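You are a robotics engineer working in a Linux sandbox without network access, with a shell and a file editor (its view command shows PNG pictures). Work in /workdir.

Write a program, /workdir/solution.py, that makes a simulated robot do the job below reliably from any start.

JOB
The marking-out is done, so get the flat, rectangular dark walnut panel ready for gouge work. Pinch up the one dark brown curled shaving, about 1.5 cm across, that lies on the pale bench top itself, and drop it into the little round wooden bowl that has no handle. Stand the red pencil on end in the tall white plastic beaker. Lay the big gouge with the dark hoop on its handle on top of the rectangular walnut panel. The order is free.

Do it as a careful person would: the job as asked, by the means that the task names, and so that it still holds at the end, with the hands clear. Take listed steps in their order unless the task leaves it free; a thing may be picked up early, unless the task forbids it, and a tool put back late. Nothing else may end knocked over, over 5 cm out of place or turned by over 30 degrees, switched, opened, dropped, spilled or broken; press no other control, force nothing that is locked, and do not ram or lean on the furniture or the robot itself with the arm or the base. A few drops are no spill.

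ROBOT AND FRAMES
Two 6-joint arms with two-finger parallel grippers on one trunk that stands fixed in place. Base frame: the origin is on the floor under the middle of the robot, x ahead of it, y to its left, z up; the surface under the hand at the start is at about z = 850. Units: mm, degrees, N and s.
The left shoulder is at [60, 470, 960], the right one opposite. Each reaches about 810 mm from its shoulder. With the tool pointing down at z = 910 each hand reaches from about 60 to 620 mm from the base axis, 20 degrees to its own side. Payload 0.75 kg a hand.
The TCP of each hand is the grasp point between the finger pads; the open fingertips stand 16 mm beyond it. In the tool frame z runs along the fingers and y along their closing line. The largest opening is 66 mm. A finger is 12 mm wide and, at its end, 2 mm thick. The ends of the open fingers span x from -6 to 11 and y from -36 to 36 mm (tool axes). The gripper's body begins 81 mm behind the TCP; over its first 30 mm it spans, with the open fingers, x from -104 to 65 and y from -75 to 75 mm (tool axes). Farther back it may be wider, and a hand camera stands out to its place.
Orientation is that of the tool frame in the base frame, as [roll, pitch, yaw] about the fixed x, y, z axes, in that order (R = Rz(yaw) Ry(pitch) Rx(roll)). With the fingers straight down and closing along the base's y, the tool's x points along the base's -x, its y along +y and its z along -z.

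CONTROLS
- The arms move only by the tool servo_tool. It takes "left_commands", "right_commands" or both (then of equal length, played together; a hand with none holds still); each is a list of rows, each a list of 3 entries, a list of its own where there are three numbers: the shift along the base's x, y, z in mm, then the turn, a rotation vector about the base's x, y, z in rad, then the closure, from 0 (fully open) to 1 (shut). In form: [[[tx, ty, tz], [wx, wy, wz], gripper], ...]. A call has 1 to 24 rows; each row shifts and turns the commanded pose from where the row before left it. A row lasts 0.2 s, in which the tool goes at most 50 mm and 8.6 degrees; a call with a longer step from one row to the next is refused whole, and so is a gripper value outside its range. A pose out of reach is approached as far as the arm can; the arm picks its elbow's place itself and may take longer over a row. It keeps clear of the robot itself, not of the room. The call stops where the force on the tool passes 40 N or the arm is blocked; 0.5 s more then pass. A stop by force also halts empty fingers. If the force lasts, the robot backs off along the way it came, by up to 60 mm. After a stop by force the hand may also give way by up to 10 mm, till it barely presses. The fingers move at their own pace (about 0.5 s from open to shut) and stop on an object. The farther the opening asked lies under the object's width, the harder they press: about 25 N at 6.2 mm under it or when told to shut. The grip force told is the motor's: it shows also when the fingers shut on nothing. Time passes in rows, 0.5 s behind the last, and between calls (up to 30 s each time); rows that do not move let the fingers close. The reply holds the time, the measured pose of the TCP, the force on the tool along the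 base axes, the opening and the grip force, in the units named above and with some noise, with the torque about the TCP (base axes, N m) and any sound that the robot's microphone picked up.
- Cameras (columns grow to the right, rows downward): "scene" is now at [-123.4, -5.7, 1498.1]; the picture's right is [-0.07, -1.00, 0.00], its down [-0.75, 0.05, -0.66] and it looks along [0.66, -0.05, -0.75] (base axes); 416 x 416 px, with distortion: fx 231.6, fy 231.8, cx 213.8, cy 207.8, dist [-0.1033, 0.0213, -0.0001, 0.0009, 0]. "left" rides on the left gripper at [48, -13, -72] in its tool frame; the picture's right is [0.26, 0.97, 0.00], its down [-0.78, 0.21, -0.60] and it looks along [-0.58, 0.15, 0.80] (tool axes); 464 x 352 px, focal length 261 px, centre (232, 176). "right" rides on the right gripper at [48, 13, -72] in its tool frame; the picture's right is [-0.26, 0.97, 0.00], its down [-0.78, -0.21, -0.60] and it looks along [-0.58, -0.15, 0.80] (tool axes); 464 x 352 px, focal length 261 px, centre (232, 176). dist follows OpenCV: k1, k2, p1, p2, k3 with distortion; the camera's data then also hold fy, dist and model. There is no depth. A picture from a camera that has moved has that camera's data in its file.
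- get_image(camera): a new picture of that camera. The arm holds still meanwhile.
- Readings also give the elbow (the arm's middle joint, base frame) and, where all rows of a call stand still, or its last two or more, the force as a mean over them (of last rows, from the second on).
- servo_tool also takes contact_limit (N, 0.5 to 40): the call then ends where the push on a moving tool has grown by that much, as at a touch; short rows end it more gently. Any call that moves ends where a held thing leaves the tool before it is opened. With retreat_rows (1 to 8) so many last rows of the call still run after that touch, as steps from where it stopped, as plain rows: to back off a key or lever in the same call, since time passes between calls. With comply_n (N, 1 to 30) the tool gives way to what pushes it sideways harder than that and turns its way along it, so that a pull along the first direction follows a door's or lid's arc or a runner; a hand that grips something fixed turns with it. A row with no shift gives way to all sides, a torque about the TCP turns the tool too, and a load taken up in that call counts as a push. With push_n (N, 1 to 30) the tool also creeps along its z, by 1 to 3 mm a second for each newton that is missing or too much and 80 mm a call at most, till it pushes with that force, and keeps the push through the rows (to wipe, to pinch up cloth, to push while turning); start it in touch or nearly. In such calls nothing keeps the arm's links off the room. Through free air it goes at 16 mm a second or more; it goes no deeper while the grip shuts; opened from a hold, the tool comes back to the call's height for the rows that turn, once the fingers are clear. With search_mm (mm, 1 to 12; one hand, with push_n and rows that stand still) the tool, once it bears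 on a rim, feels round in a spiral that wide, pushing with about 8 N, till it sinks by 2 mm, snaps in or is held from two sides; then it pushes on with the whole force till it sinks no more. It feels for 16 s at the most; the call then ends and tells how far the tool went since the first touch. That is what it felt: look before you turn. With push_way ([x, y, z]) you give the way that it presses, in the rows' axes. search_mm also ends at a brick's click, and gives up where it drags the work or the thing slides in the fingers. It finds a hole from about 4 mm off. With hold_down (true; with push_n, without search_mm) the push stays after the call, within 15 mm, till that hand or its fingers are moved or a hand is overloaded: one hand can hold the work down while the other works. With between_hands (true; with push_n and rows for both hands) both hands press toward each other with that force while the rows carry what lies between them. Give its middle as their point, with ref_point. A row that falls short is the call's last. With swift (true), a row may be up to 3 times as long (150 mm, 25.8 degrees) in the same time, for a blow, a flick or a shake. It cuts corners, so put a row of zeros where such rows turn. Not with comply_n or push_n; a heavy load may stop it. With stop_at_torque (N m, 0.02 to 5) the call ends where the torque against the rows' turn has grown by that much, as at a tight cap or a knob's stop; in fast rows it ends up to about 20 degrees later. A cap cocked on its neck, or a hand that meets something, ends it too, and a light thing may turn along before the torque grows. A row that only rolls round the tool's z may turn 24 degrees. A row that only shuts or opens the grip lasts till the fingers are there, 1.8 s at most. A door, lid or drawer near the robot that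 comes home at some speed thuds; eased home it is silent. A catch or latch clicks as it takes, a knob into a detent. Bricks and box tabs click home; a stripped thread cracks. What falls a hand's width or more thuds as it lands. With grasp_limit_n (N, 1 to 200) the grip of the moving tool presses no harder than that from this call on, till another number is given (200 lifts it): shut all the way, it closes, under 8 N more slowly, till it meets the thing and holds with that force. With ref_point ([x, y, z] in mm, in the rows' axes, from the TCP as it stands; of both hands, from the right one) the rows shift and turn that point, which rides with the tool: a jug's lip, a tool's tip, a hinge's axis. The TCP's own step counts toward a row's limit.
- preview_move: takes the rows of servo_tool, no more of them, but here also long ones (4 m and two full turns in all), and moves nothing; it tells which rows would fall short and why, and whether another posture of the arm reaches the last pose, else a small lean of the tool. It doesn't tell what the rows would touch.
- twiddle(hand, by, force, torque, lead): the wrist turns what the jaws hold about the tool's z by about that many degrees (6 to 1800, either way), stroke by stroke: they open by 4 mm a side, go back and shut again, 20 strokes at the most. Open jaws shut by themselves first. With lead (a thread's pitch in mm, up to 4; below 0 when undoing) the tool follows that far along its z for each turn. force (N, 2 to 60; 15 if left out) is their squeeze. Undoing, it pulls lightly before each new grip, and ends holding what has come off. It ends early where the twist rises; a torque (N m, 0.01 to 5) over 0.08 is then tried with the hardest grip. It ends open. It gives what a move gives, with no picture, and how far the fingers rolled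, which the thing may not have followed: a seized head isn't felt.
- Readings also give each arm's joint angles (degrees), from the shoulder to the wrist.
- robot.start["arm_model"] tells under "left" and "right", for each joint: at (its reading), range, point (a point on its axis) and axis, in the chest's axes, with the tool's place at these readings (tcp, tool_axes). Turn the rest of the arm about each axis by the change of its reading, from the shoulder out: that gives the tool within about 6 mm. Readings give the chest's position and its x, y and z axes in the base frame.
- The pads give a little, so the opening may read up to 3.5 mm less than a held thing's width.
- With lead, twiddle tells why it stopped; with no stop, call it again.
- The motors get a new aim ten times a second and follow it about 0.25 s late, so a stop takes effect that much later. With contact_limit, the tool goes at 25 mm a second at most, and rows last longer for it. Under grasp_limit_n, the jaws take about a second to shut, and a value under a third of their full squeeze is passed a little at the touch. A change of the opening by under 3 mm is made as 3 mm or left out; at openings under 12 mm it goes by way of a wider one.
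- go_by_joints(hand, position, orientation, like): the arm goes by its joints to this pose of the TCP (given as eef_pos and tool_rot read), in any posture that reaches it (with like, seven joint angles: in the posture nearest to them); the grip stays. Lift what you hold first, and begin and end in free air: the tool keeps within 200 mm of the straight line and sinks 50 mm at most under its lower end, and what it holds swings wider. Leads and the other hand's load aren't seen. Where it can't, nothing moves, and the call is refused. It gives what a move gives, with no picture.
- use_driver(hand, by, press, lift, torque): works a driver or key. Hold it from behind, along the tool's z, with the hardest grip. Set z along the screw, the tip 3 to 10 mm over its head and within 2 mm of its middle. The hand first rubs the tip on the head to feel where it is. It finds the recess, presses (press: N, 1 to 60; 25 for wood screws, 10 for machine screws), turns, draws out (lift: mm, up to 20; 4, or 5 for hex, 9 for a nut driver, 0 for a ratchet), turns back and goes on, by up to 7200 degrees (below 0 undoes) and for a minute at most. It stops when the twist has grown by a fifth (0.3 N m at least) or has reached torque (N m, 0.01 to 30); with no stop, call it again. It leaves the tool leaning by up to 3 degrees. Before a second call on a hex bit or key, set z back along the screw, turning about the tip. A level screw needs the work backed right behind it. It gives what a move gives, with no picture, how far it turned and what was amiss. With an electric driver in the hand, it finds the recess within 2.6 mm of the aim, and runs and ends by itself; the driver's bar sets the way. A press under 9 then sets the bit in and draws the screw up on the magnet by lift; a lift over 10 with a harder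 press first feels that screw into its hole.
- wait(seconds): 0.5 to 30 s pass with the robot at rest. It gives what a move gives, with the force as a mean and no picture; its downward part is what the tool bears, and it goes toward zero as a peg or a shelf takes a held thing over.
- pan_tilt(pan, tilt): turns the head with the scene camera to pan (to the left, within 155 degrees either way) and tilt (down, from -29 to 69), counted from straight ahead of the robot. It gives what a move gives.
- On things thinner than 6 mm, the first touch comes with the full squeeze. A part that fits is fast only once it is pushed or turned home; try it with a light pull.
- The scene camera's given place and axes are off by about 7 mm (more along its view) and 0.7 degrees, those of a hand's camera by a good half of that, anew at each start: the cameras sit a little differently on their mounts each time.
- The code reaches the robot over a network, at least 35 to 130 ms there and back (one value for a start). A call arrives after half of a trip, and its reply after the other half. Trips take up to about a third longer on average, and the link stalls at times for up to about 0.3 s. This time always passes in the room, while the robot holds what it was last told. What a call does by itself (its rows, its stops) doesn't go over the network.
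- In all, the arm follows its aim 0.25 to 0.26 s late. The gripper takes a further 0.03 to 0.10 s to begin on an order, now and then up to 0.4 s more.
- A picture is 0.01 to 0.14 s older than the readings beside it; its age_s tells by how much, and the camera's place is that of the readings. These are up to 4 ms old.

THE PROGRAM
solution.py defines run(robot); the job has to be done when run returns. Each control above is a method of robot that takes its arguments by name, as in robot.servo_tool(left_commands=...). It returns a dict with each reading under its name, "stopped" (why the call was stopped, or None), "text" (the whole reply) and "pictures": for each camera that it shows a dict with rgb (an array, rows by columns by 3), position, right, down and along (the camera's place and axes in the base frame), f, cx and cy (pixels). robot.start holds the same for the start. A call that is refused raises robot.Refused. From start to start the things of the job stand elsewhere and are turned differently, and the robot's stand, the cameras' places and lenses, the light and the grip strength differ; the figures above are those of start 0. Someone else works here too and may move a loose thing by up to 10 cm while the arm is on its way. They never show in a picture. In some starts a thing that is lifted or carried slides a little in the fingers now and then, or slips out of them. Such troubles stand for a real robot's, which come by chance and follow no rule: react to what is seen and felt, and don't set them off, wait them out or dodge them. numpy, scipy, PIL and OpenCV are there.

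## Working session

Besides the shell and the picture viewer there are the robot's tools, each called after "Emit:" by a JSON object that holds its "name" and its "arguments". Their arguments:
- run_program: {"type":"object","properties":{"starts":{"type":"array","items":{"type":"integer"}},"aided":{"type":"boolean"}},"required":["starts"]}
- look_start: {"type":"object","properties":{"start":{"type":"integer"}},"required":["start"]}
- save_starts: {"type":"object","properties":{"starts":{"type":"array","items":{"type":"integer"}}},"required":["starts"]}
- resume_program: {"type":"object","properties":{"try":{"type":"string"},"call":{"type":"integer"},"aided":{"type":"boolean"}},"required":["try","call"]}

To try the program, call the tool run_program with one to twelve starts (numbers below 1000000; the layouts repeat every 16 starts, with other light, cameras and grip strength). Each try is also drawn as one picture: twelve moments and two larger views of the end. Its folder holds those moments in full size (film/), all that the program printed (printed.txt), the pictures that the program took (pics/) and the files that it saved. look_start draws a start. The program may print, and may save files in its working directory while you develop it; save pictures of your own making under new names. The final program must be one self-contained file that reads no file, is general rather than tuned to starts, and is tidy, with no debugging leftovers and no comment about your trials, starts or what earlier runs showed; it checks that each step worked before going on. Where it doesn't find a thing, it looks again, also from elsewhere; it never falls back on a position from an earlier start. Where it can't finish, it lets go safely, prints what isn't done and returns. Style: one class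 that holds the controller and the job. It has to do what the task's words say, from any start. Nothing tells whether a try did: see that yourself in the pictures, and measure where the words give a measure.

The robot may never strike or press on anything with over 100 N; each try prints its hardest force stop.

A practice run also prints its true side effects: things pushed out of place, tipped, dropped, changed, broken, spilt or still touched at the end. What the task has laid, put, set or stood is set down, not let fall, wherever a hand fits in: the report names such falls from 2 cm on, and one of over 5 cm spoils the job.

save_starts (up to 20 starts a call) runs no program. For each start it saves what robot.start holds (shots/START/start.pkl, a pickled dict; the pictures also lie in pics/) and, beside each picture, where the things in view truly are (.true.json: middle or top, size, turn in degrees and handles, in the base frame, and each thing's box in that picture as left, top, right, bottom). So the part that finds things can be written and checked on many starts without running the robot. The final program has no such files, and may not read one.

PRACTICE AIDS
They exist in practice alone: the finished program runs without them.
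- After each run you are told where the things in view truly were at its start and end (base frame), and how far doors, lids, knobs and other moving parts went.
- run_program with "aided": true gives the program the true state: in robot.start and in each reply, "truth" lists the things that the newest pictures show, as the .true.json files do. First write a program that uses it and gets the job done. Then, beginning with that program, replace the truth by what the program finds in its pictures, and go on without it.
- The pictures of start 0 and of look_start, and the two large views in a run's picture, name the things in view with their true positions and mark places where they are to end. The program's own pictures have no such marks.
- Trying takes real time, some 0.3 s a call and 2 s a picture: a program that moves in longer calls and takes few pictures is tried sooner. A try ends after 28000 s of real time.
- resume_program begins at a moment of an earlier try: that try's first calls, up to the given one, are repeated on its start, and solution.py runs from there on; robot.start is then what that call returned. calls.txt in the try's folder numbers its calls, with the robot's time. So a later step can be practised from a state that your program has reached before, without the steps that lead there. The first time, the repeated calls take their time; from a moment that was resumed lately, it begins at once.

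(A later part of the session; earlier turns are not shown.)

```bash
cd /workdir; ls; wc -l src/*; ls runs | tail -20
```

```text
__pycache__
pics
runs
shots
solution.py
src
start0
tools
viz
  127 src/00_head.py
   14 src/05_init.py
   65 src/10_kin.py
  105 src/20_cam.py
  111 src/30_cal.py
  125 src/40_see.py
  266 src/50_plan.py
  110 src/60_move.py
  147 src/70_world.py
  267 src/80_job.py
    4 src/90_tail.py
 1341 total
016_start12
016_start9
017_start10
017_start13
017_start14
017_start15
017_start20
017_start23
018_start100
018_start101
018_start102
018_start103
018_start104
018_start105
018_start106
018_start107
018_start96
018_start97
018_start98
018_start99
```

```bash
cd /workdir; cat src/00_head* src/05_init* src/60_move*
```

```text
"""Gets the walnut panel ready for gouge work.

The shaving goes into the bowl, the pencil into the beaker and the gouge onto the panel.
Lengths are in mm, angles in radians, and places in the base frame unless a name says otherwise.
"""
from itertools import product
from types import SimpleNamespace as Record

import cv2
import numpy as np
from scipy.ndimage import map_coordinates
from scipy.optimize import least_squares, minimize
from scipy.sparse.csgraph import dijkstra
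from scipy.spatial.transform import Rotation

DEG = np.pi / 180
UP = np.array([0.0, 0.0, 1.0])
FINGERS_DOWN = np.diag([-1.0, 1.0, -1.0])
BENCH = 850.0

# The arm and its hand (tool axes).
JOINTS = [0, 1, 3, 4, 5, 6]                      # the readings that belong to real joints
JOINT_PLAY = np.array([0.15, 0.7, 0.48, 0.2, 0.25, 0.15]) * DEG    # lag from friction, each way
WIDEST = 66.0
TIP = np.array([5.5, 0.0, 16.0])                 # middle of the shut fingertips
TIP_HALF_WIDTH = 5.0
FINGER_BACK = np.array([0.2, 0.42, -1.0])        # a finger's outline, from its tip's +x corner
FINGER_FRONT = np.array([-0.35, 0.09, -1.0])     # and from its -x corner
HAND_BALLS = np.array([                          # x, y, z and radius of the gripper's body and cameras
    [0, -50, -96, 26], [0, 0, -96, 26], [0, 50, -96, 26], [48, 0, -85, 22],
    [-80, 0, -118, 30], [0, 0, -135, 36], [0, 0, -200, 45]], float)
FINGER_BALLS = 24                                # so many of an arm's balls trace its fingers
FAST, CAREFUL, SLOW, CREEP = 34.0, 20.0, 8.0, 2.5    # paces, in mm a row
PARK = np.array([280.0, 500.0, 1160.0])          # the left hand's; the right one's lies opposite

# The things: half length, half width, rounding and height of the room that each takes up.
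SOLIDS = {"panel": (100, 65, 0, 22), "gouge": (100, 0, 15, 30), "pencil": (83, 0, 4, 8),
          "shaving": (7, 0, 2.5, 5), "bowl": (0, 0, 31, 29), "beaker": (0, 0, 46, 165)}
CLUTTER_FRONT, CLUTTER_HEIGHT = 590, 105         # allowed for whatever stands beyond the things
PENCIL_FOOT = 11.0                               # over the bench, when it stands in the beaker
PENCIL_GRIP = 62.0                               # from the middle of its red paint
GOUGE_GRIP, GOUGE_BALANCE = -28.0, -15.0         # from its middle toward its edge
HANDLE_AXIS = 14.0
HOVER, LIFT = 42.0, 55.0                         # back along the fingers before a grasp, and up after it
OVER_RIM = 183.0                                 # the pencil's lift over its place in the beaker
DROP_HEIGHT = 20.0                               # of the fingertips in the bowl, over the bench
OPENINGS = {"shaving": 24.0, "pencil": 26.0, "gouge": 40.0}
WIDTHS = {"shaving": (0.6, 21), "pencil": (3, 11), "gouge": (17, 34)}      # as read when held
SQUEEZE = {"shaving": 15, "pencil": 200, "gouge": 200}                     # N
STEP, TOUCH_LAG, EASE = 1.5, 2.0, 2.5            # a touch-down's step, the lag that ends it, and its easing off
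LOOK_DISTANCE, CLOSE_LOOK = 230.0, 150.0
ATTEMPTS = 6
RELEASE = 18.0                                   # the opening inside the bowl and the beaker

# How each thing looks from above: the height of its outline, the angles to try, and its patches.
# A patch is (colour, weight, x, y, half length, half width, rounding) in the thing's own axes.
# A "not" colour only counts against a match; the others count for it where seen and else against.
LOOKS = {
    "panel": (11, range(0, 180, 6), [
        ("walnut", 1, 0, 0, 100, 65, 0),
        ("not walnut", 0.7, 0, 0, 100, 65, 15), ("not walnut", -0.7, 0, 0, 100, 65, 0)]),
    "gouge": (14, range(0, 360, 6), [
        ("amber", 1, -48, 0, 50, 13, 0), ("steel", 0.4, -105, 0, 6, 13, 0), ("steel", 0.5, 56, 0, 54, 11, 0),
        ("not amber", 0.5, -48, 0, 50, 13, 12), ("not amber", -0.5, -48, 0, 50, 13, 0),
        ("not steel", 0.3, 56, 26, 54, 10, 0), ("not steel", 0.3, 56, -26, 54, 10, 0)]),
    "pencil": (4, range(0, 180, 3), [
        ("red", 1, 0, 0, 67, 3.5, 0), ("not red", 0.1, 0, 0, 67, 3.5, 10), ("not red", -0.1, 0, 0, 67, 3.5, 0),
        ("not walnut", 0.4, 0, 12, 67, 3.5, 0), ("not walnut", 0.4, 0, -12, 67, 3.5, 0)]),
    "bowl": (29, [0], [
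        ("hollow", 1, 0, 0, 0, 0, 26), ("not dark", 0.6, 0, 0, 0, 0, 46), ("not dark", -0.6, 0, 0, 0, 0, 29)]),
    "beaker": (165, [0], [
        ("white", 1, 0, 0, 0, 0, 45), ("white", -0.8, 0, 0, 0, 0, 30),
        ("not white", 0.7, 0, 0, 0, 0, 56), ("not white", -0.7, 0, 0, 0, 0, 45)]),
}
LEAST_FIT = {"panel": 0.22, "gouge": 0.22, "pencil": 0.17, "bowl": 0.3, "beaker": 0.22}
WORK_CENTRE, WORK_HALF = np.array([430.0, 30.0]), np.array([230.0, 530.0])    # where the arms reach


def turn(axis, angle):
    """Rotation matrices about the x (0), y (1) or z (2) axis."""
    angle = np.asarray(angle, float)
    i, j = (axis + 1) % 3, (axis + 2) % 3
    matrix = np.zeros(angle.shape + (3, 3))
    matrix[..., axis, axis] = 1
    matrix[..., i, i] = matrix[..., j, j] = np.cos(angle)
    matrix[..., j, i] = np.sin(angle)
    matrix[..., i, j] = -np.sin(angle)
    return matrix


def heading(yaw):
    """Level unit vectors."""
    return turn(2, yaw)[..., 0]


def tool_axes(yaw, pitch=0.0, roll=0.0):
    """Fingers down, closing across the heading yaw, pitched back along it and rolled round it."""
    return turn(2, yaw) @ turn(0, roll) @ turn(1, pitch) @ FINGERS_DOWN


def choices(*values):
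    """Every combination of the values, as one flat array for each."""
    return [grid.ravel() for grid in np.meshgrid(*values, indexing="ij")]


def wrap(angle, period=2 * np.pi):
    return (angle + period / 2) % period - period / 2


def blur(image, sigma):
    return cv2.GaussianBlur(image.astype(np.float32), (0, 0), sigma)


def ramp(value, low, high):
    """0 at low, 1 at high."""
    return np.clip((value - low) / (high - low), 0, 1)


def box_distance(x, y, half_x, half_y):
    """Signed distance from a rectangle round the origin."""
    dx, dy = abs(x) - half_x, abs(y) - half_y
    return np.hypot(np.maximum(dx, 0), np.maximum(dy, 0)) + np.minimum(np.maximum(dx, dy), 0)


class BenchJob:
    """The controller and the job."""

    def __init__(self, robot):
        self.robot = robot
        self.failures = (RuntimeError, LookupError, ValueError, robot.Refused)
        self.reading = robot.start
        self.arms = {name: self.make_arm(name) for name in ("left", "right")}
        self.things = {}                     # where each thing is believed to be
        self.from_head = {}                  # where the head's camera last showed it
        self.offsets = {}                    # from there to where the hands find it
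        self.scene_shift = np.zeros(3)       # the usual such offset
        self.handled = set()                 # the things that have been taken up
        self.placed = set()                  # and those that have then been let go where they belong
        self.troubles = 0
        self.random = np.random.default_rng(0)

    # ------------------------------------------------------------------ moving

    def send(self, arm, rows, **limits):
        """Plays rows of shifts and turns. A stop ends the present attempt."""
        for first in range(0, len(rows), 24):
            commands = [[list(shift), list(spin), arm.closure] for shift, spin in rows[first:first + 24]]
            self.reading = self.robot.servo_tool(**{arm.name + "_commands": commands}, **limits)
            stopped = self.reading["stopped"]
            for each in self.arms.values():
                each.opening = self.reading[each.name + "_width"]
                if stopped and (each is arm or each.name + " hand" in stopped):
                    each.command = self.read_pose(each.name)
            if stopped:
                raise RuntimeError(stopped)

    def grip(self, arm, opening, force=200):
        arm.closure = 1 - opening / WIDEST
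        self.send(arm, [((0, 0, 0), (0, 0, 0))] * 2, grasp_limit_n=force)

    def command(self, arm, postures, may_reverse=True):
        """Commands each posture in turn, leading every joint by its lag in the way that it moves;
        gives by how much each joint then falls short."""
        rows, last = [], self.joints(arm)
        for posture in postures:
            moving = (abs(posture - last) > 0.4 * JOINT_PLAY) & may_reverse
            arm.rising, last = np.where(moving, posture > last, arm.rising), np.where(moving, posture, last)
            aim = posture + np.where(arm.rising, arm.lags[1], arm.lags[0])
            position, axes = self.forward(arm, aim - arm.errors[:6])[:2]
            shift, spin = position - arm.command[0], Rotation.from_matrix(axes @ arm.command[1].T).as_rotvec()
            count = int(max(np.linalg.norm(shift) / 49, np.linalg.norm(spin) / (8.4 * DEG))) + 1
            rows += [((shift / count).tolist(), (spin / count).tolist())] * count
            arm.command = position, axes
        self.send(arm, rows)
        return postures[-1] - self.joints(arm)

    def glide(self, arm, path, pace):
        """Follows a path of postures through free air with a soft start and end, and learns the lags."""
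        if np.isnan(path).any():
            raise RuntimeError("the way leads out of the %s arm's reach" % arm.name)
        position, axes = self.forward(arm, path)[:2]
        spin = Rotation.from_matrix(axes[1:] @ np.swapaxes(axes[:-1], 1, 2)).magnitude()
        spin = np.maximum(spin, 0.7 * abs(np.diff(path, axis=0)).max(axis=1))
        steps = np.maximum(np.linalg.norm(np.diff(position, axis=0), axis=1), 5 * spin / DEG) / pace
        along = np.append(0, np.cumsum(steps + 1e-6))
        calls = int(along[-1] / 14) + 1
        share = np.linspace(0, 1, int(1.5 * along[-1] / calls) + 3)[1:]
        for call in range(calls):
            due = (call + share ** 2 * (3 - 2 * share)) / calls * along[-1]
            rose = arm.rising
            short = self.command(arm, np.column_stack([np.interp(due, along, q) for q in path.T]))
            arm.lags += np.clip(short, -DEG, DEG) * [~(arm.rising & ~rose), ~(rose & ~arm.rising)]
            arm.lags.sort(axis=0)

    def straight_path(self, arm, position, axes):
        here, turned = self.pose(arm)
        share = np.linspace(0, 1, 40)[:, None]
        spins = Rotation.from_rotvec(share * Rotation.from_matrix(axes @ turned.T).as_rotvec())
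        return self.inverse(arm, here + share * (position - here), spins.as_matrix() @ turned)

    def shift(self, arm, position, axes, pace=CAREFUL):
        """Moves the tool in a straight line; gives by how much the fingertips miss their place."""
        self.glide(arm, self.straight_path(arm, position, axes), pace)
        here, turned = self.pose(arm)
        self.dbg("  shift miss %s" % (position - here + (axes - turned) @ TIP))
        return np.linalg.norm(position - here + (axes - turned) @ TIP)

    def travel(self, arm, goal, pace=FAST):
        """Takes an arm to a posture, with the other arm out of its way."""
        for other in self.arms.values():
            if other is not arm:
                self.park(other)
        self.follow_route(arm, goal, pace)

    def follow_route(self, arm, goal, pace=FAST):
        for posture in self.route(arm, goal):
            self.glide(arm, np.linspace(self.joints(arm), posture, 30), pace)

    @staticmethod
    def parking_place(arm):
        return PARK * [1, np.sign(arm.shoulder[1]), 1]

    def park(self, arm):
        if np.linalg.norm(self.pose(arm)[0] - self.parking_place(arm)) > 40:
            self.follow_route(arm, self.inverse(arm, self.parking_place(arm), FINGERS_DOWN))

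    def home(self, arm):
        """Sends an arm by its joints to its parking place, from which its commands are then counted."""
        self.reading = self.robot.go_by_joints(
            hand=arm.name, position=self.parking_place(arm).tolist(), orientation=[180, 0, 180],
            like=self.reading[arm.name + "_joint angles"])
        arm.command = self.parking_place(arm), FINGERS_DOWN

    def touch_down(self, arm, position, axes, above=6.0, beyond=7.0):
        """Lowers the tool in small steps from above a pose until it meets something, then eases off."""
        for _ in range(3):
            self.shift(arm, position + (above + 12) * UP, axes, SLOW)
            if self.shift(arm, position + above * UP, axes, CREEP) < 3.5:
                break
        levels = [self.pose(arm)[0][2] - position[2]]
        for level in np.arange(above, -beyond, -STEP) - STEP:
            self.command(arm, [self.inverse(arm, position + level * UP, axes)], may_reverse=False)
            levels.append(self.pose(arm)[0][2] - position[2])
            self.dbg("  step %.1f at %.1f F %s xy %s" % (level, levels[-1], self.reading[arm.name + "_wrist_force"], (self.pose(arm)[0]-position)[:2].round(1)))
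            stalled = len(levels) > 2 and levels[-3] - levels[-1] < STEP and levels[-2] - levels[-1] < STEP / 3
            if stalled and levels[-1] - level > TOUCH_LAG * (1 + 3 * ramp(levels[-1], 1.5, 5.5)):
                self.command(arm, [self.inverse(arm, position + (levels[-1] + EASE) * UP, axes)], may_reverse=False)
                self.dbg("  eased %.1f F %s xy %s" % (self.pose(arm)[0][2] - position[2] - levels[-1], self.reading[arm.name + "_wrist_force"], (self.pose(arm)[0]-position)[:2].round(1)))
                return True
        return False
```

```bash
cd /workdir; cat src/80_job* src/90_tail*
```

```text
    # ------------------------------------------------------------------ handling things

    def best_arm(self, name, plan):
        """The arm that can best take a thing, and what that costs."""
        costs = {key: plan(arm, self.find(name)).cost for key, arm in self.arms.items()}
        if np.isinf(min(costs.values())):
            return self.nearest_arm(self.find(name).place), np.inf
        return self.arms[min(costs, key=costs.get)], min(costs.values())

    @staticmethod
    def holds(arm):
        low, high = WIDTHS[arm.load.name]
        return arm.closure == 1 and low < arm.opening < high

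    def check_hold(self, arm):
        if not self.holds(arm):
            raise RuntimeError("the %s is not in the fingers" % arm.load.name)

    def pick(self, arm, name, plan):
        """Hovers over a thing until it is seen to lie where it was expected, then takes it and lifts it."""
        for _ in range(4):
            planned = self.things[name]
            grasp = plan(arm, planned)
            if np.isinf(grasp.cost):
                raise RuntimeError("the %s hand cannot take the %s" % (arm.name, name))
            self.travel(arm, self.inverse(arm, grasp.position - HOVER * grasp.axes[:, 2], grasp.axes))
            if self.sight(arm, name, 20, least_seen=0.25) and self.apart(name, self.things[name], planned) < 14:
                break
            self.measure(arm, name)
        else:
            raise RuntimeError("the %s is never where it was seen" % name)
        thing = self.things[name]
        spin = turn(2, wrap(thing.yaw - planned.yaw, np.pi))
        position, axes = thing.place + spin @ (grasp.position - planned.place), spin @ grasp.axes
        self.grip(arm, OPENINGS[name])
        to_panel_top = BENCH + SOLIDS["panel"][3] - thing.place[2] if thing.place[2] > BENCH else 0
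        self.touch_down(arm, position, axes, above=6 + max(to_panel_top, 0))
        self.grip(arm, 0, SQUEEZE[name])
        self.dbg("  gripped %s width %.1f force %s off %s F %s" % (name, arm.opening, self.reading[arm.name + "_finger_force"], self.pose(arm)[0] - position, self.reading[arm.name + "_wrist_force"]))
        arm.load = self.as_load(name, thing, *self.pose(arm))
        self.handled.add(name)
        self.placed.discard(name)
        self.check_hold(arm)
        self.shift(arm, position + LIFT * UP, axes, SLOW)
        self.check_hold(arm)

    def carry(self, arm, position, axes):
        """Takes the load to a pose: straight, and so no higher than need be, where the way is clear."""
        path = self.straight_path(arm, position, axes)
        if np.isfinite(self.strain(arm, path)).all() and self.clearance(arm, path, arm.opening, arm.load).min() > 12:
            self.glide(arm, path, CAREFUL)
        else:
            self.travel(arm, path[-1], CAREFUL)
        self.check_hold(arm)

    def let_go(self, arm, opening, way):
        """Opens the fingers a little, draws back along way, and opens them fully."""
        self.grip(arm, opening)
        arm.load = None
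        position, axes = self.pose(arm)
        self.shift(arm, position + way, axes, SLOW)
        self.grip(arm, WIDEST)

    def lay_down(self, arm, plan):
        """Lowers the load from above its planned place until it rests there."""
        name = arm.load.name
        self.touch_down(arm, plan.position, plan.axes, above=10, beyond=12)
        self.check_hold(arm)
        self.things[name] = Record(place=plan.place, yaw=plan.yaw, by_hand=True)
        self.from_head.pop(name, None)
        self.let_go(arm, OPENINGS[name], -HOVER * plan.axes[:, 2])

    def put_back(self, arm):
        """Lays the load where it was taken."""
        thing = self.things[arm.load.name]
        axes = turn(2, thing.yaw) @ arm.load.axes
        position = thing.place - axes @ arm.load.foot
        self.carry(arm, position + LIFT * UP, axes)
        self.lay_down(arm, Record(position=position, axes=axes, place=thing.place, yaw=thing.yaw))

    def rise_clear(self, arm):
        """Lifts the hand straight up, as far as it takes to be clear of everything."""
        position, axes = self.pose(arm)
        line = position + np.arange(0, 221, 10)[:, None] * UP
        joints = self.inverse(arm, line, np.broadcast_to(axes, (len(line), 3, 3)))
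        gap = np.nan_to_num(self.clearance(arm, joints, arm.opening, arm.load), nan=-np.inf)
        best = np.minimum(gap, 25).argmax()
        if best:
            self.shift(arm, line[best], axes, SLOW)

    def note_fall(self, arm):
        """Expects a lost load on the bench, under where it was held."""
        position, axes = self.pose(arm)
        thing = self.things[arm.load.name]
        thing.place = np.append((position + axes @ arm.load.balls[:, :3].mean(axis=0))[:2], BENCH)
        self.from_head.pop(arm.load.name, None)
        arm.load = None

    def recover(self):
        """After a failed attempt: backs off, sets down whatever is held and takes the hands away."""
        for arm in self.arms.values():
            if arm.load and not self.holds(arm):
                self.note_fall(arm)
                self.grip(arm, min(max(RELEASE, arm.opening + 10), WIDEST))
            self.rise_clear(arm)
            if arm.load:
                self.put_back(arm)
            self.grip(arm, WIDEST)
            self.park(arm)
        for arm in self.arms.values():
            self.home(arm)
        self.survey()

    # ------------------------------------------------------------------ the job

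    def shaving_is_in_bowl(self):
        """It is if it shows there, or if it was let go there and has not come to lie beside the bowl."""
        arm = self.nearest_arm(self.find("bowl").place)
        for slant in (None, (60, -10), (-60, -10)):
            view = self.measure(arm, "bowl", CLOSE_LOOK, slant)
            if "shaving" not in self.handled:
                return False
            if self.shows_shaving_in_bowl(view):
                return True
            for stray in self.locate_shavings(view):
                if stray.fit > 0.6:
                    self.things["shaving"] = Record(place=stray.place, yaw=stray.yaw, by_hand=True)
                    return False
        return "shaving" in self.placed

    def put_shaving_in_bowl(self):
        arm, _ = self.best_arm("shaving", self.plan_shaving_grasp)
        self.measure(arm, "shaving")
        self.survey()
        self.pick(arm, "shaving", self.plan_shaving_grasp)
        for _ in range(4):
            planned, drop = self.things["bowl"], self.plan_drop(arm)
            if np.isinf(drop.cost):
                break
            self.carry(arm, drop.position + 80 * UP, drop.axes)
            if self.sight(arm, "bowl") and self.apart("bowl", self.things["bowl"], planned) < 15:
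                position = drop.position + self.things["bowl"].place - planned.place
                self.shift(arm, position + 20 * UP, drop.axes)
                self.shift(arm, position, drop.axes, CREEP)
                self.check_hold(arm)
                self.let_go(arm, RELEASE, LIFT * UP)
                self.forget("shaving")
                self.placed.add("shaving")
                return
            self.measure(arm, "bowl")
        raise RuntimeError("the bowl cannot be reached")

    def pencil_is_in_beaker(self):
        arm = self.nearest_arm(self.find("beaker").place)
        return self.shows_pencil_in_beaker(self.measure(arm, "beaker"))

    def move_pencil(self):
        """Turns and shifts the pencil on the bench, to where its end can be taken."""
        arm, _ = self.best_arm("pencil", self.plan_middle_grasp)
        self.park(arm)
        view = self.scene_view()
        self.measure(arm, "pencil")
        self.pick(arm, "pencil", self.plan_middle_grasp)
        plan = self.plan_better_place(arm, arm.load, view)
        if np.isinf(plan.cost):
            raise RuntimeError("there is no better place for the pencil")
        self.carry(arm, plan.position + LIFT * UP, plan.axes)
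        self.lay_down(arm, plan)

    def stand_pencil_in_beaker(self):
        self.measure(self.best_arm("pencil", self.plan_pencil_grasp)[0], "pencil")
        self.survey()
        if self.best_arm("pencil", self.plan_pencil_grasp)[1] > 5.2:
            self.move_pencil()
            self.measure(self.best_arm("pencil", self.plan_pencil_grasp)[0], "pencil")
        arm, _ = self.best_arm("pencil", self.plan_pencil_grasp)
        self.pick(arm, "pencil", self.plan_pencil_grasp)
        for _ in range(5):
            planned, plan = self.things["beaker"], self.plan_insertion(arm, arm.load)
            if np.isinf(plan.cost):
                break
            self.carry(arm, plan.position + OVER_RIM * UP, plan.axes)
            balls = self.locate_held_pencil(self.scene_view(), arm)
            if np.linalg.norm(balls - arm.load.balls[:, :3], axis=1).max() > 9:
                arm.load.balls[:, :3] = balls
            elif not self.survey(["beaker"]) or not self.things["beaker"].by_hand:
                self.measure(arm, "beaker")
            elif self.things["beaker"] is planned:
                self.shift(arm, plan.position + 60 * UP, plan.axes)
                self.touch_down(arm, plan.position, plan.axes, above=10, beyond=7)
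                self.check_hold(arm)
                self.let_go(arm, RELEASE, LIFT * UP - 15 * plan.axes[:, 2])
                self.forget("pencil")
                return
        raise RuntimeError("the pencil cannot be brought over the beaker")

    def gouge_is_on_panel(self):
        """One that has fallen there counts only if it cannot be taken up and laid down properly."""
        arm, _ = self.best_arm("gouge", self.plan_gouge_grasp)
        self.measure(arm, "panel")
        self.measure(arm, "gouge")
        gouge = self.things["gouge"]
        inside = self.over_panel(gouge.place + np.outer([-65, 0, 55], heading(gouge.yaw))).min() > 8
        return inside and ("gouge" in self.placed or np.isinf(self.best_arm("gouge", self.plan_gouge_grasp)[1]))

    def lay_gouge_on_panel(self):
        arm, _ = self.best_arm("gouge", self.plan_gouge_grasp)
        self.calibrate(arm)
        self.survey()
        self.pick(arm, "gouge", self.plan_gouge_grasp)
        for _ in range(4):
            planned, plan = self.things["panel"], self.plan_laying(arm, arm.load)
            if np.isinf(plan.cost):
                break
            self.carry(arm, plan.position + 35 * UP, plan.axes)
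            self.survey(["panel"])
            if self.apart("panel", self.things["panel"], planned) < 15:
                self.lay_down(arm, plan)
                self.placed.add("gouge")
                return
        raise RuntimeError("the gouge cannot be brought over the panel")

    def attempt(self, is_done, do):
        """Does a step until it is seen to be done; tells whether it is."""
        for tried in range(ATTEMPTS + 1):
            try:
                self.dbg("== %s %d" % (do.__name__, tried))
                if is_done():
                    return True
                if tried < ATTEMPTS:
                    do()
            except self.failures as trouble:
                print("A step failed:", trouble)
                self.troubles += 1
                self.make_safe()
                if isinstance(trouble, LookupError):
                    break
        return False

    def make_safe(self):
        """Recovers; if that fails again and again, opens the fingers where they are."""
        for _ in range(3):
            try:
                return self.recover()
            except self.failures as trouble:
                print("Backing off failed:", trouble)
        for arm in self.arms.values():
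            arm.load, arm.closure = None, 0.0
            self.reading = self.robot.servo_tool(**{arm.name + "_commands": [[[0, 0, 0], [0, 0, 0], 0]] * 3})

    def set_up(self):
        """Takes the arms out of the head's view and has a first look at the bench."""
        for arm in self.arms.values():
            self.home(arm)
        self.reading = self.robot.pan_tilt(pan=0, tilt=48)
        self.survey(LOOKS)

    def run(self):
        self.set_up()
        steps = {"the shaving is not in the bowl": (self.shaving_is_in_bowl, self.put_shaving_in_bowl),
                 "the pencil is not in the beaker": (self.pencil_is_in_beaker, self.stand_pencil_in_beaker),
                 "the gouge is not on the panel": (self.gouge_is_on_panel, self.lay_gouge_on_panel)}
        undone = [words for words, step in steps.items() if not self.attempt(*step)]
        if self.troubles:                    # a mishap may have undone an earlier step
            undone = [words for words, step in steps.items() if not self.attempt(*step)]
        self.make_safe()
        print("Not done: " + "; ".join(undone) if undone else "All done.")


def run(robot):
    BenchJob(robot).run()
```

```bash
cd /workdir; cat src/10_kin* src/20_cam* src/30_cal* src/40_see*
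```

```text
    # ------------------------------------------------------------------ kinematics

    def make_arm(self, name):
        """An arm's geometry, with the state of its controller and of its calibration."""
        start = self.robot.start
        model = start["arm_model"][name]
        points = np.array(model["point"])
        sense = np.sign(model["axis"][0][2])
        upper = turn(2, -sense * model["at"][0] * DEG) @ (points[3] - points[1])
        position, axes = self.read_pose(name)
        picture = start["pictures"][name]
        return Record(
            name=name, sense=sense, shoulder=points[1] + start["chest position"],
            upper=np.linalg.norm(upper), fore=np.linalg.norm(points[5] - points[3]),
            hand=np.linalg.norm(model["tcp"] - points[5]),
            kink=np.arctan2(upper[0], upper[2]) - model["at"][1] * DEG,
            limits=np.array(model["range"])[JOINTS].T * DEG,
            lens=axes.T @ (picture["position"] - position),
            lens_axes=axes.T @ np.column_stack([picture[k] for k in ("right", "down", "along")]),
            command=(position, axes), rising=np.ones(6, bool), lags=np.array([-JOINT_PLAY, JOINT_PLAY]),
            closure=0.0, opening=WIDEST, load=None,
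            errors=np.zeros(12), tips=None, views=[], ties=[])

    @staticmethod
    def forward(arm, joints):
        """TCP, tool axes, elbow and wrist for joint angles (any leading shape)."""
        q = np.moveaxis(joints, -1, 0)
        base = turn(2, arm.sense * q[0])
        elbow = arm.shoulder + (base @ turn(1, q[1] + arm.kink))[..., 2] * arm.upper
        fore = base @ turn(1, q[1] + q[2])
        wrist = elbow + fore[..., 2] * arm.fore
        axes = fore @ turn(2, arm.sense * q[3]) @ turn(1, q[4]) @ turn(2, arm.sense * q[5])
        return wrist + axes[..., 2] * arm.hand, axes, elbow, wrist

    @staticmethod
    def inverse(arm, position, axes, reached=False):
        """Joint angles with the elbow up and the wrist bent forward; NaN for a pose out of reach."""
        span = position - axes[..., 2] * arm.hand - arm.shoulder
        length = np.linalg.norm(span, axis=-1)
        yaw = np.arctan2(span[..., 1], span[..., 0])
        slope = np.arccos(span[..., 2] / length)
        if reached:
            length = min(length, arm.upper + arm.fore - 0.01)
        excess = arm.upper ** 2 - arm.fore ** 2
        with np.errstate(invalid="ignore"):
            upper = slope - np.arccos((length ** 2 + excess) / (2 * arm.upper * length))
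            fore = slope + np.arccos((length ** 2 - excess) / (2 * arm.fore * length))
        wrist = np.swapaxes(turn(2, yaw) @ turn(1, fore), -1, -2) @ axes
        return np.stack([arm.sense * yaw, upper - arm.kink, fore - upper + arm.kink,
                         arm.sense * np.arctan2(wrist[..., 1, 2], wrist[..., 0, 2]),
                         np.arccos(np.clip(wrist[..., 2, 2], -1, 1)),
                         arm.sense * np.arctan2(wrist[..., 2, 1], -wrist[..., 2, 0])], axis=-1)

    def read_pose(self, name):
        angles = self.reading[name + "_tool_rot"]
        return (np.array(self.reading[name + "_eef_pos"], float),
                Rotation.from_euler("xyz", angles, degrees=True).as_matrix())

    def joints(self, arm):
        """The true joint angles: the readings, corrected by the calibration."""
        return self.inverse(arm, *self.read_pose(arm.name), reached=True) + arm.errors[:6]

    def pose(self, arm):
        return self.forward(arm, self.joints(arm))[:2]

    # ------------------------------------------------------------------ cameras

    def make_view(self, picture, arm=None):
        """A picture with its camera; a hand's picture also has the joints as they were read."""
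        view = Record(
            rgb=picture["rgb"].astype(np.float32), arm=arm, position=np.array(picture["position"]),
            axes=np.column_stack([picture[k] for k in ("right", "down", "along")]),
            focal=np.array([picture["f"], picture.get("fy", picture["f"])]),
            centre=np.array([picture["cx"], picture["cy"]]) - 0.5,
            dist=np.array(picture.get("dist", np.zeros(5)), float),
            free=np.ones(picture["rgb"].shape[:2], np.uint8))
        if arm:
            axes = view.axes @ arm.lens_axes.T
            view.joints = self.inverse(arm, view.position - axes @ arm.lens, axes, reached=True)
            view.opening = self.reading[arm.name + "_width"]
            self.correct_view(view)
        return view

    def hand_view(self, arm):
        view = self.make_view(self.robot.get_image(camera=arm.name)["pictures"][arm.name], arm)
        if arm.tips is not None and view.opening > WIDEST - 3:
            self.learn_from(view)
        return view

    def scene_view(self):
        """A picture from the head, with the arms and a carried gouge masked out."""
        view = self.make_view(self.robot.get_image(camera="scene")["pictures"]["scene"])
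        for arm in self.arms.values():
            bulky = arm.load if arm.load and arm.load.name == "gouge" else None
            centres, radii = self.balls(arm, self.joints(arm), arm.opening, bulky)
            local = (centres - self.scene_shift - view.position) @ view.axes
            for pixel, size in zip(self.to_pixels(view, local), (radii + 14) * view.focal[0] / local[:, 2]):
                cv2.circle(view.free, pixel.round().astype(int), max(int(size), 1), 0, -1)
        return view

    @staticmethod
    def mount(arm, errors):
        """The hand camera's place and axes in the tool frame."""
        return arm.lens + errors[6:9], Rotation.from_rotvec(errors[9:]).as_matrix() @ arm.lens_axes

    def camera_pose(self, arm, joints, errors):
        position, axes = self.forward(arm, joints + errors[:6])[:2]
        lens, lens_axes = self.mount(arm, errors)
        return position + axes @ lens, axes @ lens_axes

    def correct_view(self, view):
        """Gives a hand's view its calibrated place, and masks out the fingers."""
        arm = view.arm
        view.position, view.axes = self.camera_pose(arm, view.joints, arm.errors)
        lens, lens_axes = self.mount(arm, arm.errors)
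        covered = np.zeros_like(view.free)
        for outline in self.finger_outlines(view.opening, 60):
            if view.opening < WIDEST - 10:       # the fingers' roots then stand in the view
                outline = np.vstack([outline, outline[1] + [0, 70, 0], outline[1] - [0, 70, 0]])
            pixels = self.to_pixels(view, (outline - lens) @ lens_axes)
            cv2.fillConvexPoly(covered, cv2.convexHull(pixels.round().astype(np.int32)), 1)
        view.free = 1 - cv2.dilate(covered, np.ones((9, 9), np.uint8))

    @staticmethod
    def finger_outlines(opening, length):
        """Four points along each finger's outline, round its tip, in the tool frame."""
        back = TIP + [TIP_HALF_WIDTH, opening / 2, 0]
        front = TIP + [-TIP_HALF_WIDTH, opening / 2, 0]
        outline = np.array([back + FINGER_BACK * length, back, front, front + FINGER_FRONT * length])
        return np.array([outline, outline * [1, -1, 1]])

    @staticmethod
    def to_pixels(view, points):
        """Pixels of points in the camera's own frame; what lies behind it goes far outside."""
        x, y = np.moveaxis(points[..., :2] / np.maximum(points[..., 2:], 1e-3), -1, 0)
        k1, k2, p1, p2, k3 = view.dist
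        r2 = np.minimum(x * x + y * y, 3.0)
        gain = 1 + r2 * (k1 + r2 * (k2 + r2 * k3))
        bent = np.stack([x * gain + 2 * p1 * x * y + p2 * (r2 + 2 * x * x),
                         y * gain + 2 * p2 * x * y + p1 * (r2 + 2 * y * y)], axis=-1)
        return np.clip(bent * view.focal + view.centre, -1e4, 1e4)

    def sample(self, view, image, points):
        """An image's values at these points, and which of the points the view shows."""
        pixels = self.to_pixels(view, (points - view.position) @ view.axes)
        where = [pixels[..., 1], pixels[..., 0]]
        return (map_coordinates(image, where, order=1),
                map_coordinates(view.free, where, order=0) > 0)

    def plan_view(self, view, image, centre, half, step):
        """An image redrawn as a map of the level plane through centre: rows along y, columns x."""
        x, y = np.meshgrid(*[np.arange(-h, h + step / 2, step) for h in np.broadcast_to(half, 2)])
        points = centre + np.dstack([x, y, 0 * x])
        local = (points - view.position) @ view.axes
        pixels = self.to_pixels(view, local).astype(np.float32)
        shown = cv2.remap(view.free, pixels, None, cv2.INTER_NEAREST) > 0
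        shown &= view.position[2] - centre[2] > 0.35 * np.linalg.norm(local, axis=-1)
        if shown.any():
            image = blur(image, max(0.3, 0.35 * step * view.focal[0] / np.median(local[shown, 2])))
        drawn = cv2.remap(image, pixels, None, cv2.INTER_LINEAR, borderMode=cv2.BORDER_REPLICATE)
        return drawn, shown, points

    def tones(self, view):
        """Lightness, redness and yellowness as log ratios to the bare bench."""
        logs = np.log(blur(view.rgb, 0.6) + 4)
        tones = np.dstack([logs.mean(axis=2), logs[..., 0] - logs[..., 1], logs[..., 1] - logs[..., 2]])
        drawn, shown, _ = self.plan_view(view, tones, np.array([420, 0, BENCH]), (170, 600), 5)
        seen = drawn[shown] if shown.sum() > 30 else tones[view.free > 0]
        return tones - np.median(seen[seen[:, 0] > np.percentile(seen[:, 0], 80) - 0.4], axis=0)

    # ------------------------------------------------------------------ calibration

    def find_fingertips(self, arm, views):
        """Fits the open fingers' outline to the pictures, which tells how the camera sits."""
        view = views[0]
        light = blur(np.max([v.rgb.mean(axis=2) for v in views], axis=0), 0.8)
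        light = ramp(light, 40, np.percentile(light, 70))
        outlines = self.finger_outlines(WIDEST, 18)
        share = np.linspace(0.1, 0.9, 12)[:, None, None, None]
        points = outlines[:, :-1] + share * np.diff(outlines, axis=1)

        def pixels(tool_points, shift):
            return self.to_pixels(view, (tool_points - arm.lens - shift) @ arm.lens_axes)

        corners = pixels(outlines, 0)
        outward = np.diff(corners, axis=1)[..., ::-1] * [1, -1]
        outward /= np.linalg.norm(outward, axis=-1, keepdims=True)
        inward = corners.mean(axis=1, keepdims=True) - corners[:, 1:]
        outward *= -np.sign((outward * inward).sum(axis=-1, keepdims=True))

        def mismatch(shift, gap):
            edge = pixels(points, shift)
            inside, outside = [map_coordinates(light, (edge + s * outward).T[::-1], order=1)
                               for s in (-gap, gap)]
            return (inside - outside).mean()

        shift = min(product(np.arange(-10.0, 11, 2), repeat=3), key=lambda s: mismatch(np.array(s), 4))
        for gap in (3, 1):
            simplex = np.vstack([shift, shift + np.eye(3)])
            shift = minimize(mismatch, shift, args=(gap,), method="Nelder-Mead",
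                             options={"initial_simplex": simplex, "xatol": 0.05}).x
        arm.tips = pixels(outlines[:, 1:3], shift)
        arm.errors[6:9] = shift

    def grain(self, view, centre):
        """The bench's fine pattern as a map, and where the map is bare bench."""
        drawn, shown, points = self.plan_view(view, self.tones(view), centre, 230, 1.0)
        soft = blur(drawn, 2)
        bare = shown & (soft[..., 0] > -0.6) & (abs(soft[..., 1]) < 0.1) & (abs(soft[..., 2]) < 0.13)
        bare &= np.linalg.norm(points - view.position, axis=-1) < 480
        bare = cv2.erode(bare.astype(np.uint8), np.ones((7, 7), np.uint8))
        light = drawn[..., 0] * bare
        fine, coarse = [blur(light, s) / (blur(bare, s) + 1e-3) for s in (0.9, 3.5)]
        return np.clip(fine - coarse, -0.06, 0.06) * bare, bare, points

    def tie_views(self, new, old, search):
        """Pairs of rays, each in its camera's frame, that meet on the same mark on the bench."""
        centre = self.aim_point(new)
        grain, bare, points = self.grain(new, centre)
        other, other_bare, _ = self.grain(old, centre)
        half, rim = 18, 18 + search
        usable = cv2.blur((bare & other_bare).astype(np.float32), (2 * half + 1,) * 2) > 0.9
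        usable[:rim] = usable[-rim:] = usable[:, :rim] = usable[:, -rim:] = False
        marks = cv2.goodFeaturesToTrack(grain, 60, 0.02, 16, mask=usable.astype(np.uint8), blockSize=9)
        pairs = []
        for col, row in [] if marks is None else marks[:, 0].astype(int):
            fit = cv2.matchTemplate(other[row - rim:row + rim + 1, col - rim:col + rim + 1],
                                    grain[row - half:row + half + 1, col - half:col + half + 1],
                                    cv2.TM_CCOEFF_NORMED)
            _, best, _, (i, j) = cv2.minMaxLoc(fit)
            if best < 0.5 or not (0 < i < 2 * search and 0 < j < 2 * search):
                continue
            fraction = [(c - a) / (2 * (2 * b - a - c) + 1e-9)
                        for a, b, c in (fit[j, i - 1:i + 2], fit[j - 1:j + 2, i])]
            if cv2.circle(fit, (i, j), 5, 0, -1).max() < best - 0.08:
                shift = np.append(np.array([i, j]) + fraction - search, 0)
                pairs.append([points[row, col], points[row, col] + shift])
        if len(pairs) >= 4:
            here, there = np.swapaxes(pairs, 0, 1)
            new.arm.ties.append([(v.joints, (p - v.position) @ v.axes) for v, p in ((new, here), (old, there))])

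    @staticmethod
    def aim_point(view):
        """The place on the bench that a hand's view shows best."""
        ray = view.axes @ [0, -0.25, 1]
        return view.position + ray * (view.position[2] - BENCH) / max(-ray[2], 0.4)

    def fit_errors(self, arm):
        """Finds the joints' and the camera mount's errors with which all the pictures agree."""
        spread = np.r_[np.multiply([0.01, 0.7, 0.7, 2.5, 2.5, 2.5], DEG), [3.0] * 3, [0.4 * DEG] * 3]
        corners = self.finger_outlines(WIDEST, 1)[:, 1:3]

        def on_bench(joints, rays, errors):
            position, axes = self.camera_pose(arm, joints, errors)
            rays = rays @ axes.T
            return position[:2] + rays[:, :2] * (BENCH - position[2]) / rays[:, 2:]

        def misfit(scaled):
            errors = scaled * spread
            lens, lens_axes = self.mount(arm, errors)
            tips = self.to_pixels(arm.views[0], (corners - lens) @ lens_axes) - arm.tips
            gaps = [(on_bench(*a, errors) - on_bench(*b, errors)).ravel() for a, b in arm.ties]
            return np.concatenate([np.tile(scaled / 3, 9), np.tile(tips.ravel(), 4)] + gaps)

        scaled = np.clip(arm.errors / spread, -4.9, 4.9)
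        for loss in ("soft_l1", "cauchy"):
            scaled = least_squares(misfit, scaled, bounds=(-5, 5), loss=loss, f_scale=1.5, max_nfev=25).x
        arm.errors = scaled * spread
        for view in arm.views:
            self.correct_view(view)

    def learn_from(self, view, search=14):
        """Adds a view with open fingers to its arm's calibration."""
        arm = view.arm
        centre = self.aim_point(view)
        for old in sorted(arm.views, key=lambda v: np.linalg.norm(self.aim_point(v) - centre))[:3]:
            self.tie_views(view, old, search)
        arm.views.append(view)
        del arm.views[4:-16], arm.ties[6:-30]
        self.fit_errors(arm)

    # ------------------------------------------------------------------ finding things

    def colours(self, view):
        """How well each pixel fits each of the things' colours, from 0 to 1."""
        light, red, yellow = np.moveaxis(self.tones(view), -1, 0)
        cool = -(red + yellow)
        size = int(12 * view.focal[0] / np.linalg.norm(self.aim_point(view) - view.position)) * 2 + 3
        narrow = cv2.morphologyEx(red, cv2.MORPH_TOPHAT, np.ones((size, size), np.uint8))
        return {
            "walnut": ramp(red, 0.06, 0.13) * ramp(light, -0.15, -0.35) * ramp(yellow, 0.25, 0.15),
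            "amber": ramp(yellow, 0.1, 0.27) * ramp(red, 0.05, 0.15),
            "steel": ramp(cool - 0.1 * light, 0.0, 0.12) * ramp(light, -0.2, -0.45),
            "red": ramp(np.minimum(narrow, red + 0.04 - yellow), 0.02, 0.1) * ramp(light, -1.7, -1.4),
            "dark": ramp(light, -0.6, -1.05),
            "hollow": ramp(light, -0.5, -0.85) * ramp(red, 0.01, 0.06) * ramp(yellow, 0.2, 0.14),
            "white": ramp(cool, 0.14, 0.26) * ramp(light, -0.8, -0.5)}

    def match(self, view, colours, patches, centre, reach, yaws, step):
        """Slides and turns a pattern over a view; gives the best fit, place and yaw, and the share seen."""
        size = int(max(np.hypot(abs(x) + a, abs(y) + b) + r for _, _, x, y, a, b, r in patches) / step) + 1
        half = (np.ceil(np.asarray(reach) / step) + size) * step
        maps = {}
        for name in {patch[0] for patch in patches}:
            drawn, shown, points = self.plan_view(view, colours[name.split()[-1]], centre, half, step)
            maps[name] = (-2 * drawn if name.startswith("not") else 2 * drawn - 1) * shown
        inner = np.s_[size:-size, size:-size]
        grid = np.dstack(np.meshgrid(*[np.arange(-size, size + 1) * step] * 2))
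        best = None
        for yaw in yaws:
            u, v = np.moveaxis(grid @ turn(2, yaw)[:2, :2], -1, 0)
            kernels = dict.fromkeys(maps, 0)
            for name, weight, x, y, half_x, half_y, rounding in patches:
                edge = box_distance(u - x, v - y, half_x, half_y) - rounding
                kernels[name] += weight * ramp(edge, step / 2, -step / 2).astype(np.float32)
            body = sum(kernel for name, kernel in kernels.items() if not name.startswith("not"))
            fit = sum(cv2.filter2D(maps[name], -1, kernels[name]) for name in maps)[inner] / body.sum()
            row, col = np.unravel_index(fit.argmax(), fit.shape)
            if best is None or fit[row, col] > best.fit:
                seen = (shown[row:row + 2 * size + 1, col:col + 2 * size + 1] * body).sum() / body.sum()
                best = Record(fit=fit[row, col], place=points[inner][row, col], yaw=yaw, seen=seen)
        return best

    def locate(self, view, name, near=None, reach=130, floor=BENCH, least_seen=0.6):
        """Where a view shows a thing (its place on the floor it stands on, and its yaw), or None."""
        height, angles, patches = LOOKS[name]
        colours = self.colours(view)
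        centre, reach = (WORK_CENTRE, WORK_HALF) if near is None else (near[:2], reach)
        found = self.match(view, colours, patches, np.append(centre, floor + height), reach,
                           np.multiply(angles, DEG), 3.0)
        yaws = found.yaw + (np.linspace(-4, 4, 11) * DEG if len(angles) > 1 else np.zeros(1))
        found = self.match(view, colours, patches, found.place, 7, yaws, 1.0)
        found.place[2] = floor
        self.dbg_found = found
        return found if found.seen > least_seen and found.fit > LEAST_FIT[name] * found.seen else None

    def locate_shavings(self, view):
        """Small, longish, dark brown things on the bench, each with how much it is like the shaving."""
        step, rim = 0.7, 11
        tones, shown, points = self.plan_view(view, self.tones(view), self.aim_point(view) + 2 * UP, 210, step)
        light = tones[..., 0]
        ground = cv2.medianBlur(np.uint8(ramp(light, -2, 0.55) * 255), 25) / 100 - 2
        depth = ground - light
        bare = shown & (abs(depth) < 0.27) & (ground > -0.95) & (abs(tones[..., 1] + tones[..., 2]) < 0.2)
        count, labels, stats, _ = cv2.connectedComponentsWithStats(np.uint8((depth > 0.27) & shown))
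        found = []
        for label in range(1, count):
            left, top, width, height, area = stats[label]
            if not 10 < area * step ** 2 < 220 or min(left, top) < rim:
                continue
            window = np.s_[top - rim:top + height + rim, left - rim:left + width + rim]
            blob = labels[window] == label
            away = cv2.distanceTransform(np.uint8(~blob), cv2.DIST_L2, 3)
            alone = bare[window][(away > 3) & (away < rim)].mean()
            darkness = np.percentile(depth[window][blob], 85)
            core = blob & (depth[window] > darkness / 2)
            spots = points[window][core]
            spread, directions = np.linalg.eigh(np.cov(spots[:, :2].T))
            width, length = np.sqrt(12 * abs(spread))
            redness = np.median(tones[window][core, 1]) - np.median(tones[window][away > 3, 1])
            fit = (ramp(alone, 0.75, 0.98) ** 2 * ramp(darkness, 0.25, 0.5) * ramp(width, 10, 5)
                   * ramp(redness, 0, 0.05) * ramp(redness, 0.35, 0.2) * ramp(length, 5, 11) * ramp(length, 26, 20)
                   * ramp(self.gaps(spots.mean(axis=0), ("shaving",)), -12, 4))
            if fit > 0.15 and shown[window][away < 4].all() and spots[:, 0].max() < CLUTTER_FRONT + 20:
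                found.append(Record(place=np.append(spots.mean(axis=0)[:2], BENCH),
                                    yaw=np.arctan2(*directions[::-1, 1]), fit=fit))
        return sorted(found, key=lambda thing: -thing.fit)

    def shows_shaving_in_bowl(self, view):
        """Whether a thin streak that is redder and less yellow than the wood lies in the bowl."""
        step, centre = 0.4, self.things["bowl"].place + SOLIDS["bowl"][3] * UP
        tones, shown, points = self.plan_view(view, self.tones(view), centre, 32, step)
        inside = shown & (np.linalg.norm(points - centre, axis=-1) < 23)
        hue = blur(tones[..., 1] - tones[..., 2], 1.5)
        disc = cv2.getStructuringElement(cv2.MORPH_ELLIPSE, (15, 15))
        streak = cv2.morphologyEx(np.where(inside, hue, hue.max()), cv2.MORPH_TOPHAT, disc) * inside
        streak *= np.minimum(np.exp(tones[..., 0] - np.percentile(tones[inside, 0], 75)), 1)
        _, labels = cv2.connectedComponents(np.uint8(streak > 0.045))
        self.dbg("  streak %.2f" % (np.bincount(labels.ravel(), (streak * (labels > 0)).ravel()).max() * step ** 2))
        return np.bincount(labels.ravel(), (streak * (labels > 0)).ravel()).max() * step ** 2 > 0.6

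    def shows_pencil_in_beaker(self, view):
        """Whether something red shows within the beaker's rim."""
        centre = self.things["beaker"].place + SOLIDS["beaker"][3] * UP
        tones, shown, points = self.plan_view(view, self.tones(view), centre, 44, 1.0)
        inside = shown & (np.linalg.norm(points - centre, axis=-1) < 41)
        redness = tones[..., 1] - np.median(tones[inside, 1])
        self.dbg("  beaker red %s" % [int((redness[inside] > t).sum()) for t in (0.1, 0.15, 0.2, 0.3, 0.4)])
        return (redness[inside] > 0.2).sum() > 25

    def locate_held_pencil(self, view, arm):
        """The held pencil's balls, swung round the pinch to where the head's view shows them."""
        foot, top = self.pencil_ends(arm.load)
        way = (foot - top) / np.linalg.norm(foot - top)
        pinch = top + way * ((TIP - top) @ way)
        swing, aside = choices(np.arange(-70, 71, 1.5) * DEG, np.arange(-20, 21, 2))
        ways = turn(1, swing) @ way
        starts = pinch + aside[:, None] * np.cross(ways, [0, 1, 0])
        points = starts[:, None] + np.linspace(25, 115, 24)[:, None] * ways[:, None]
        position, axes = self.pose(arm)
        offset = self.offsets.get("beaker", self.scene_shift)
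        red, shown = self.sample(view, self.colours(view)["red"], position - offset + points @ axes.T)
        fit = ((red - 0.4) * shown).mean(axis=1) / 0.6 - abs(swing) / 5
        self.dbg("  held pencil fit %.2f swing %.1f aside %.0f" % (fit.max(), swing[fit.argmax()] / DEG, aside[fit.argmax()]))
        spin = turn(1, swing[fit.argmax()] if fit.max() > 0.2 else 0)
        return pinch + (arm.load.balls[:, :3] - pinch) @ spin.T
```

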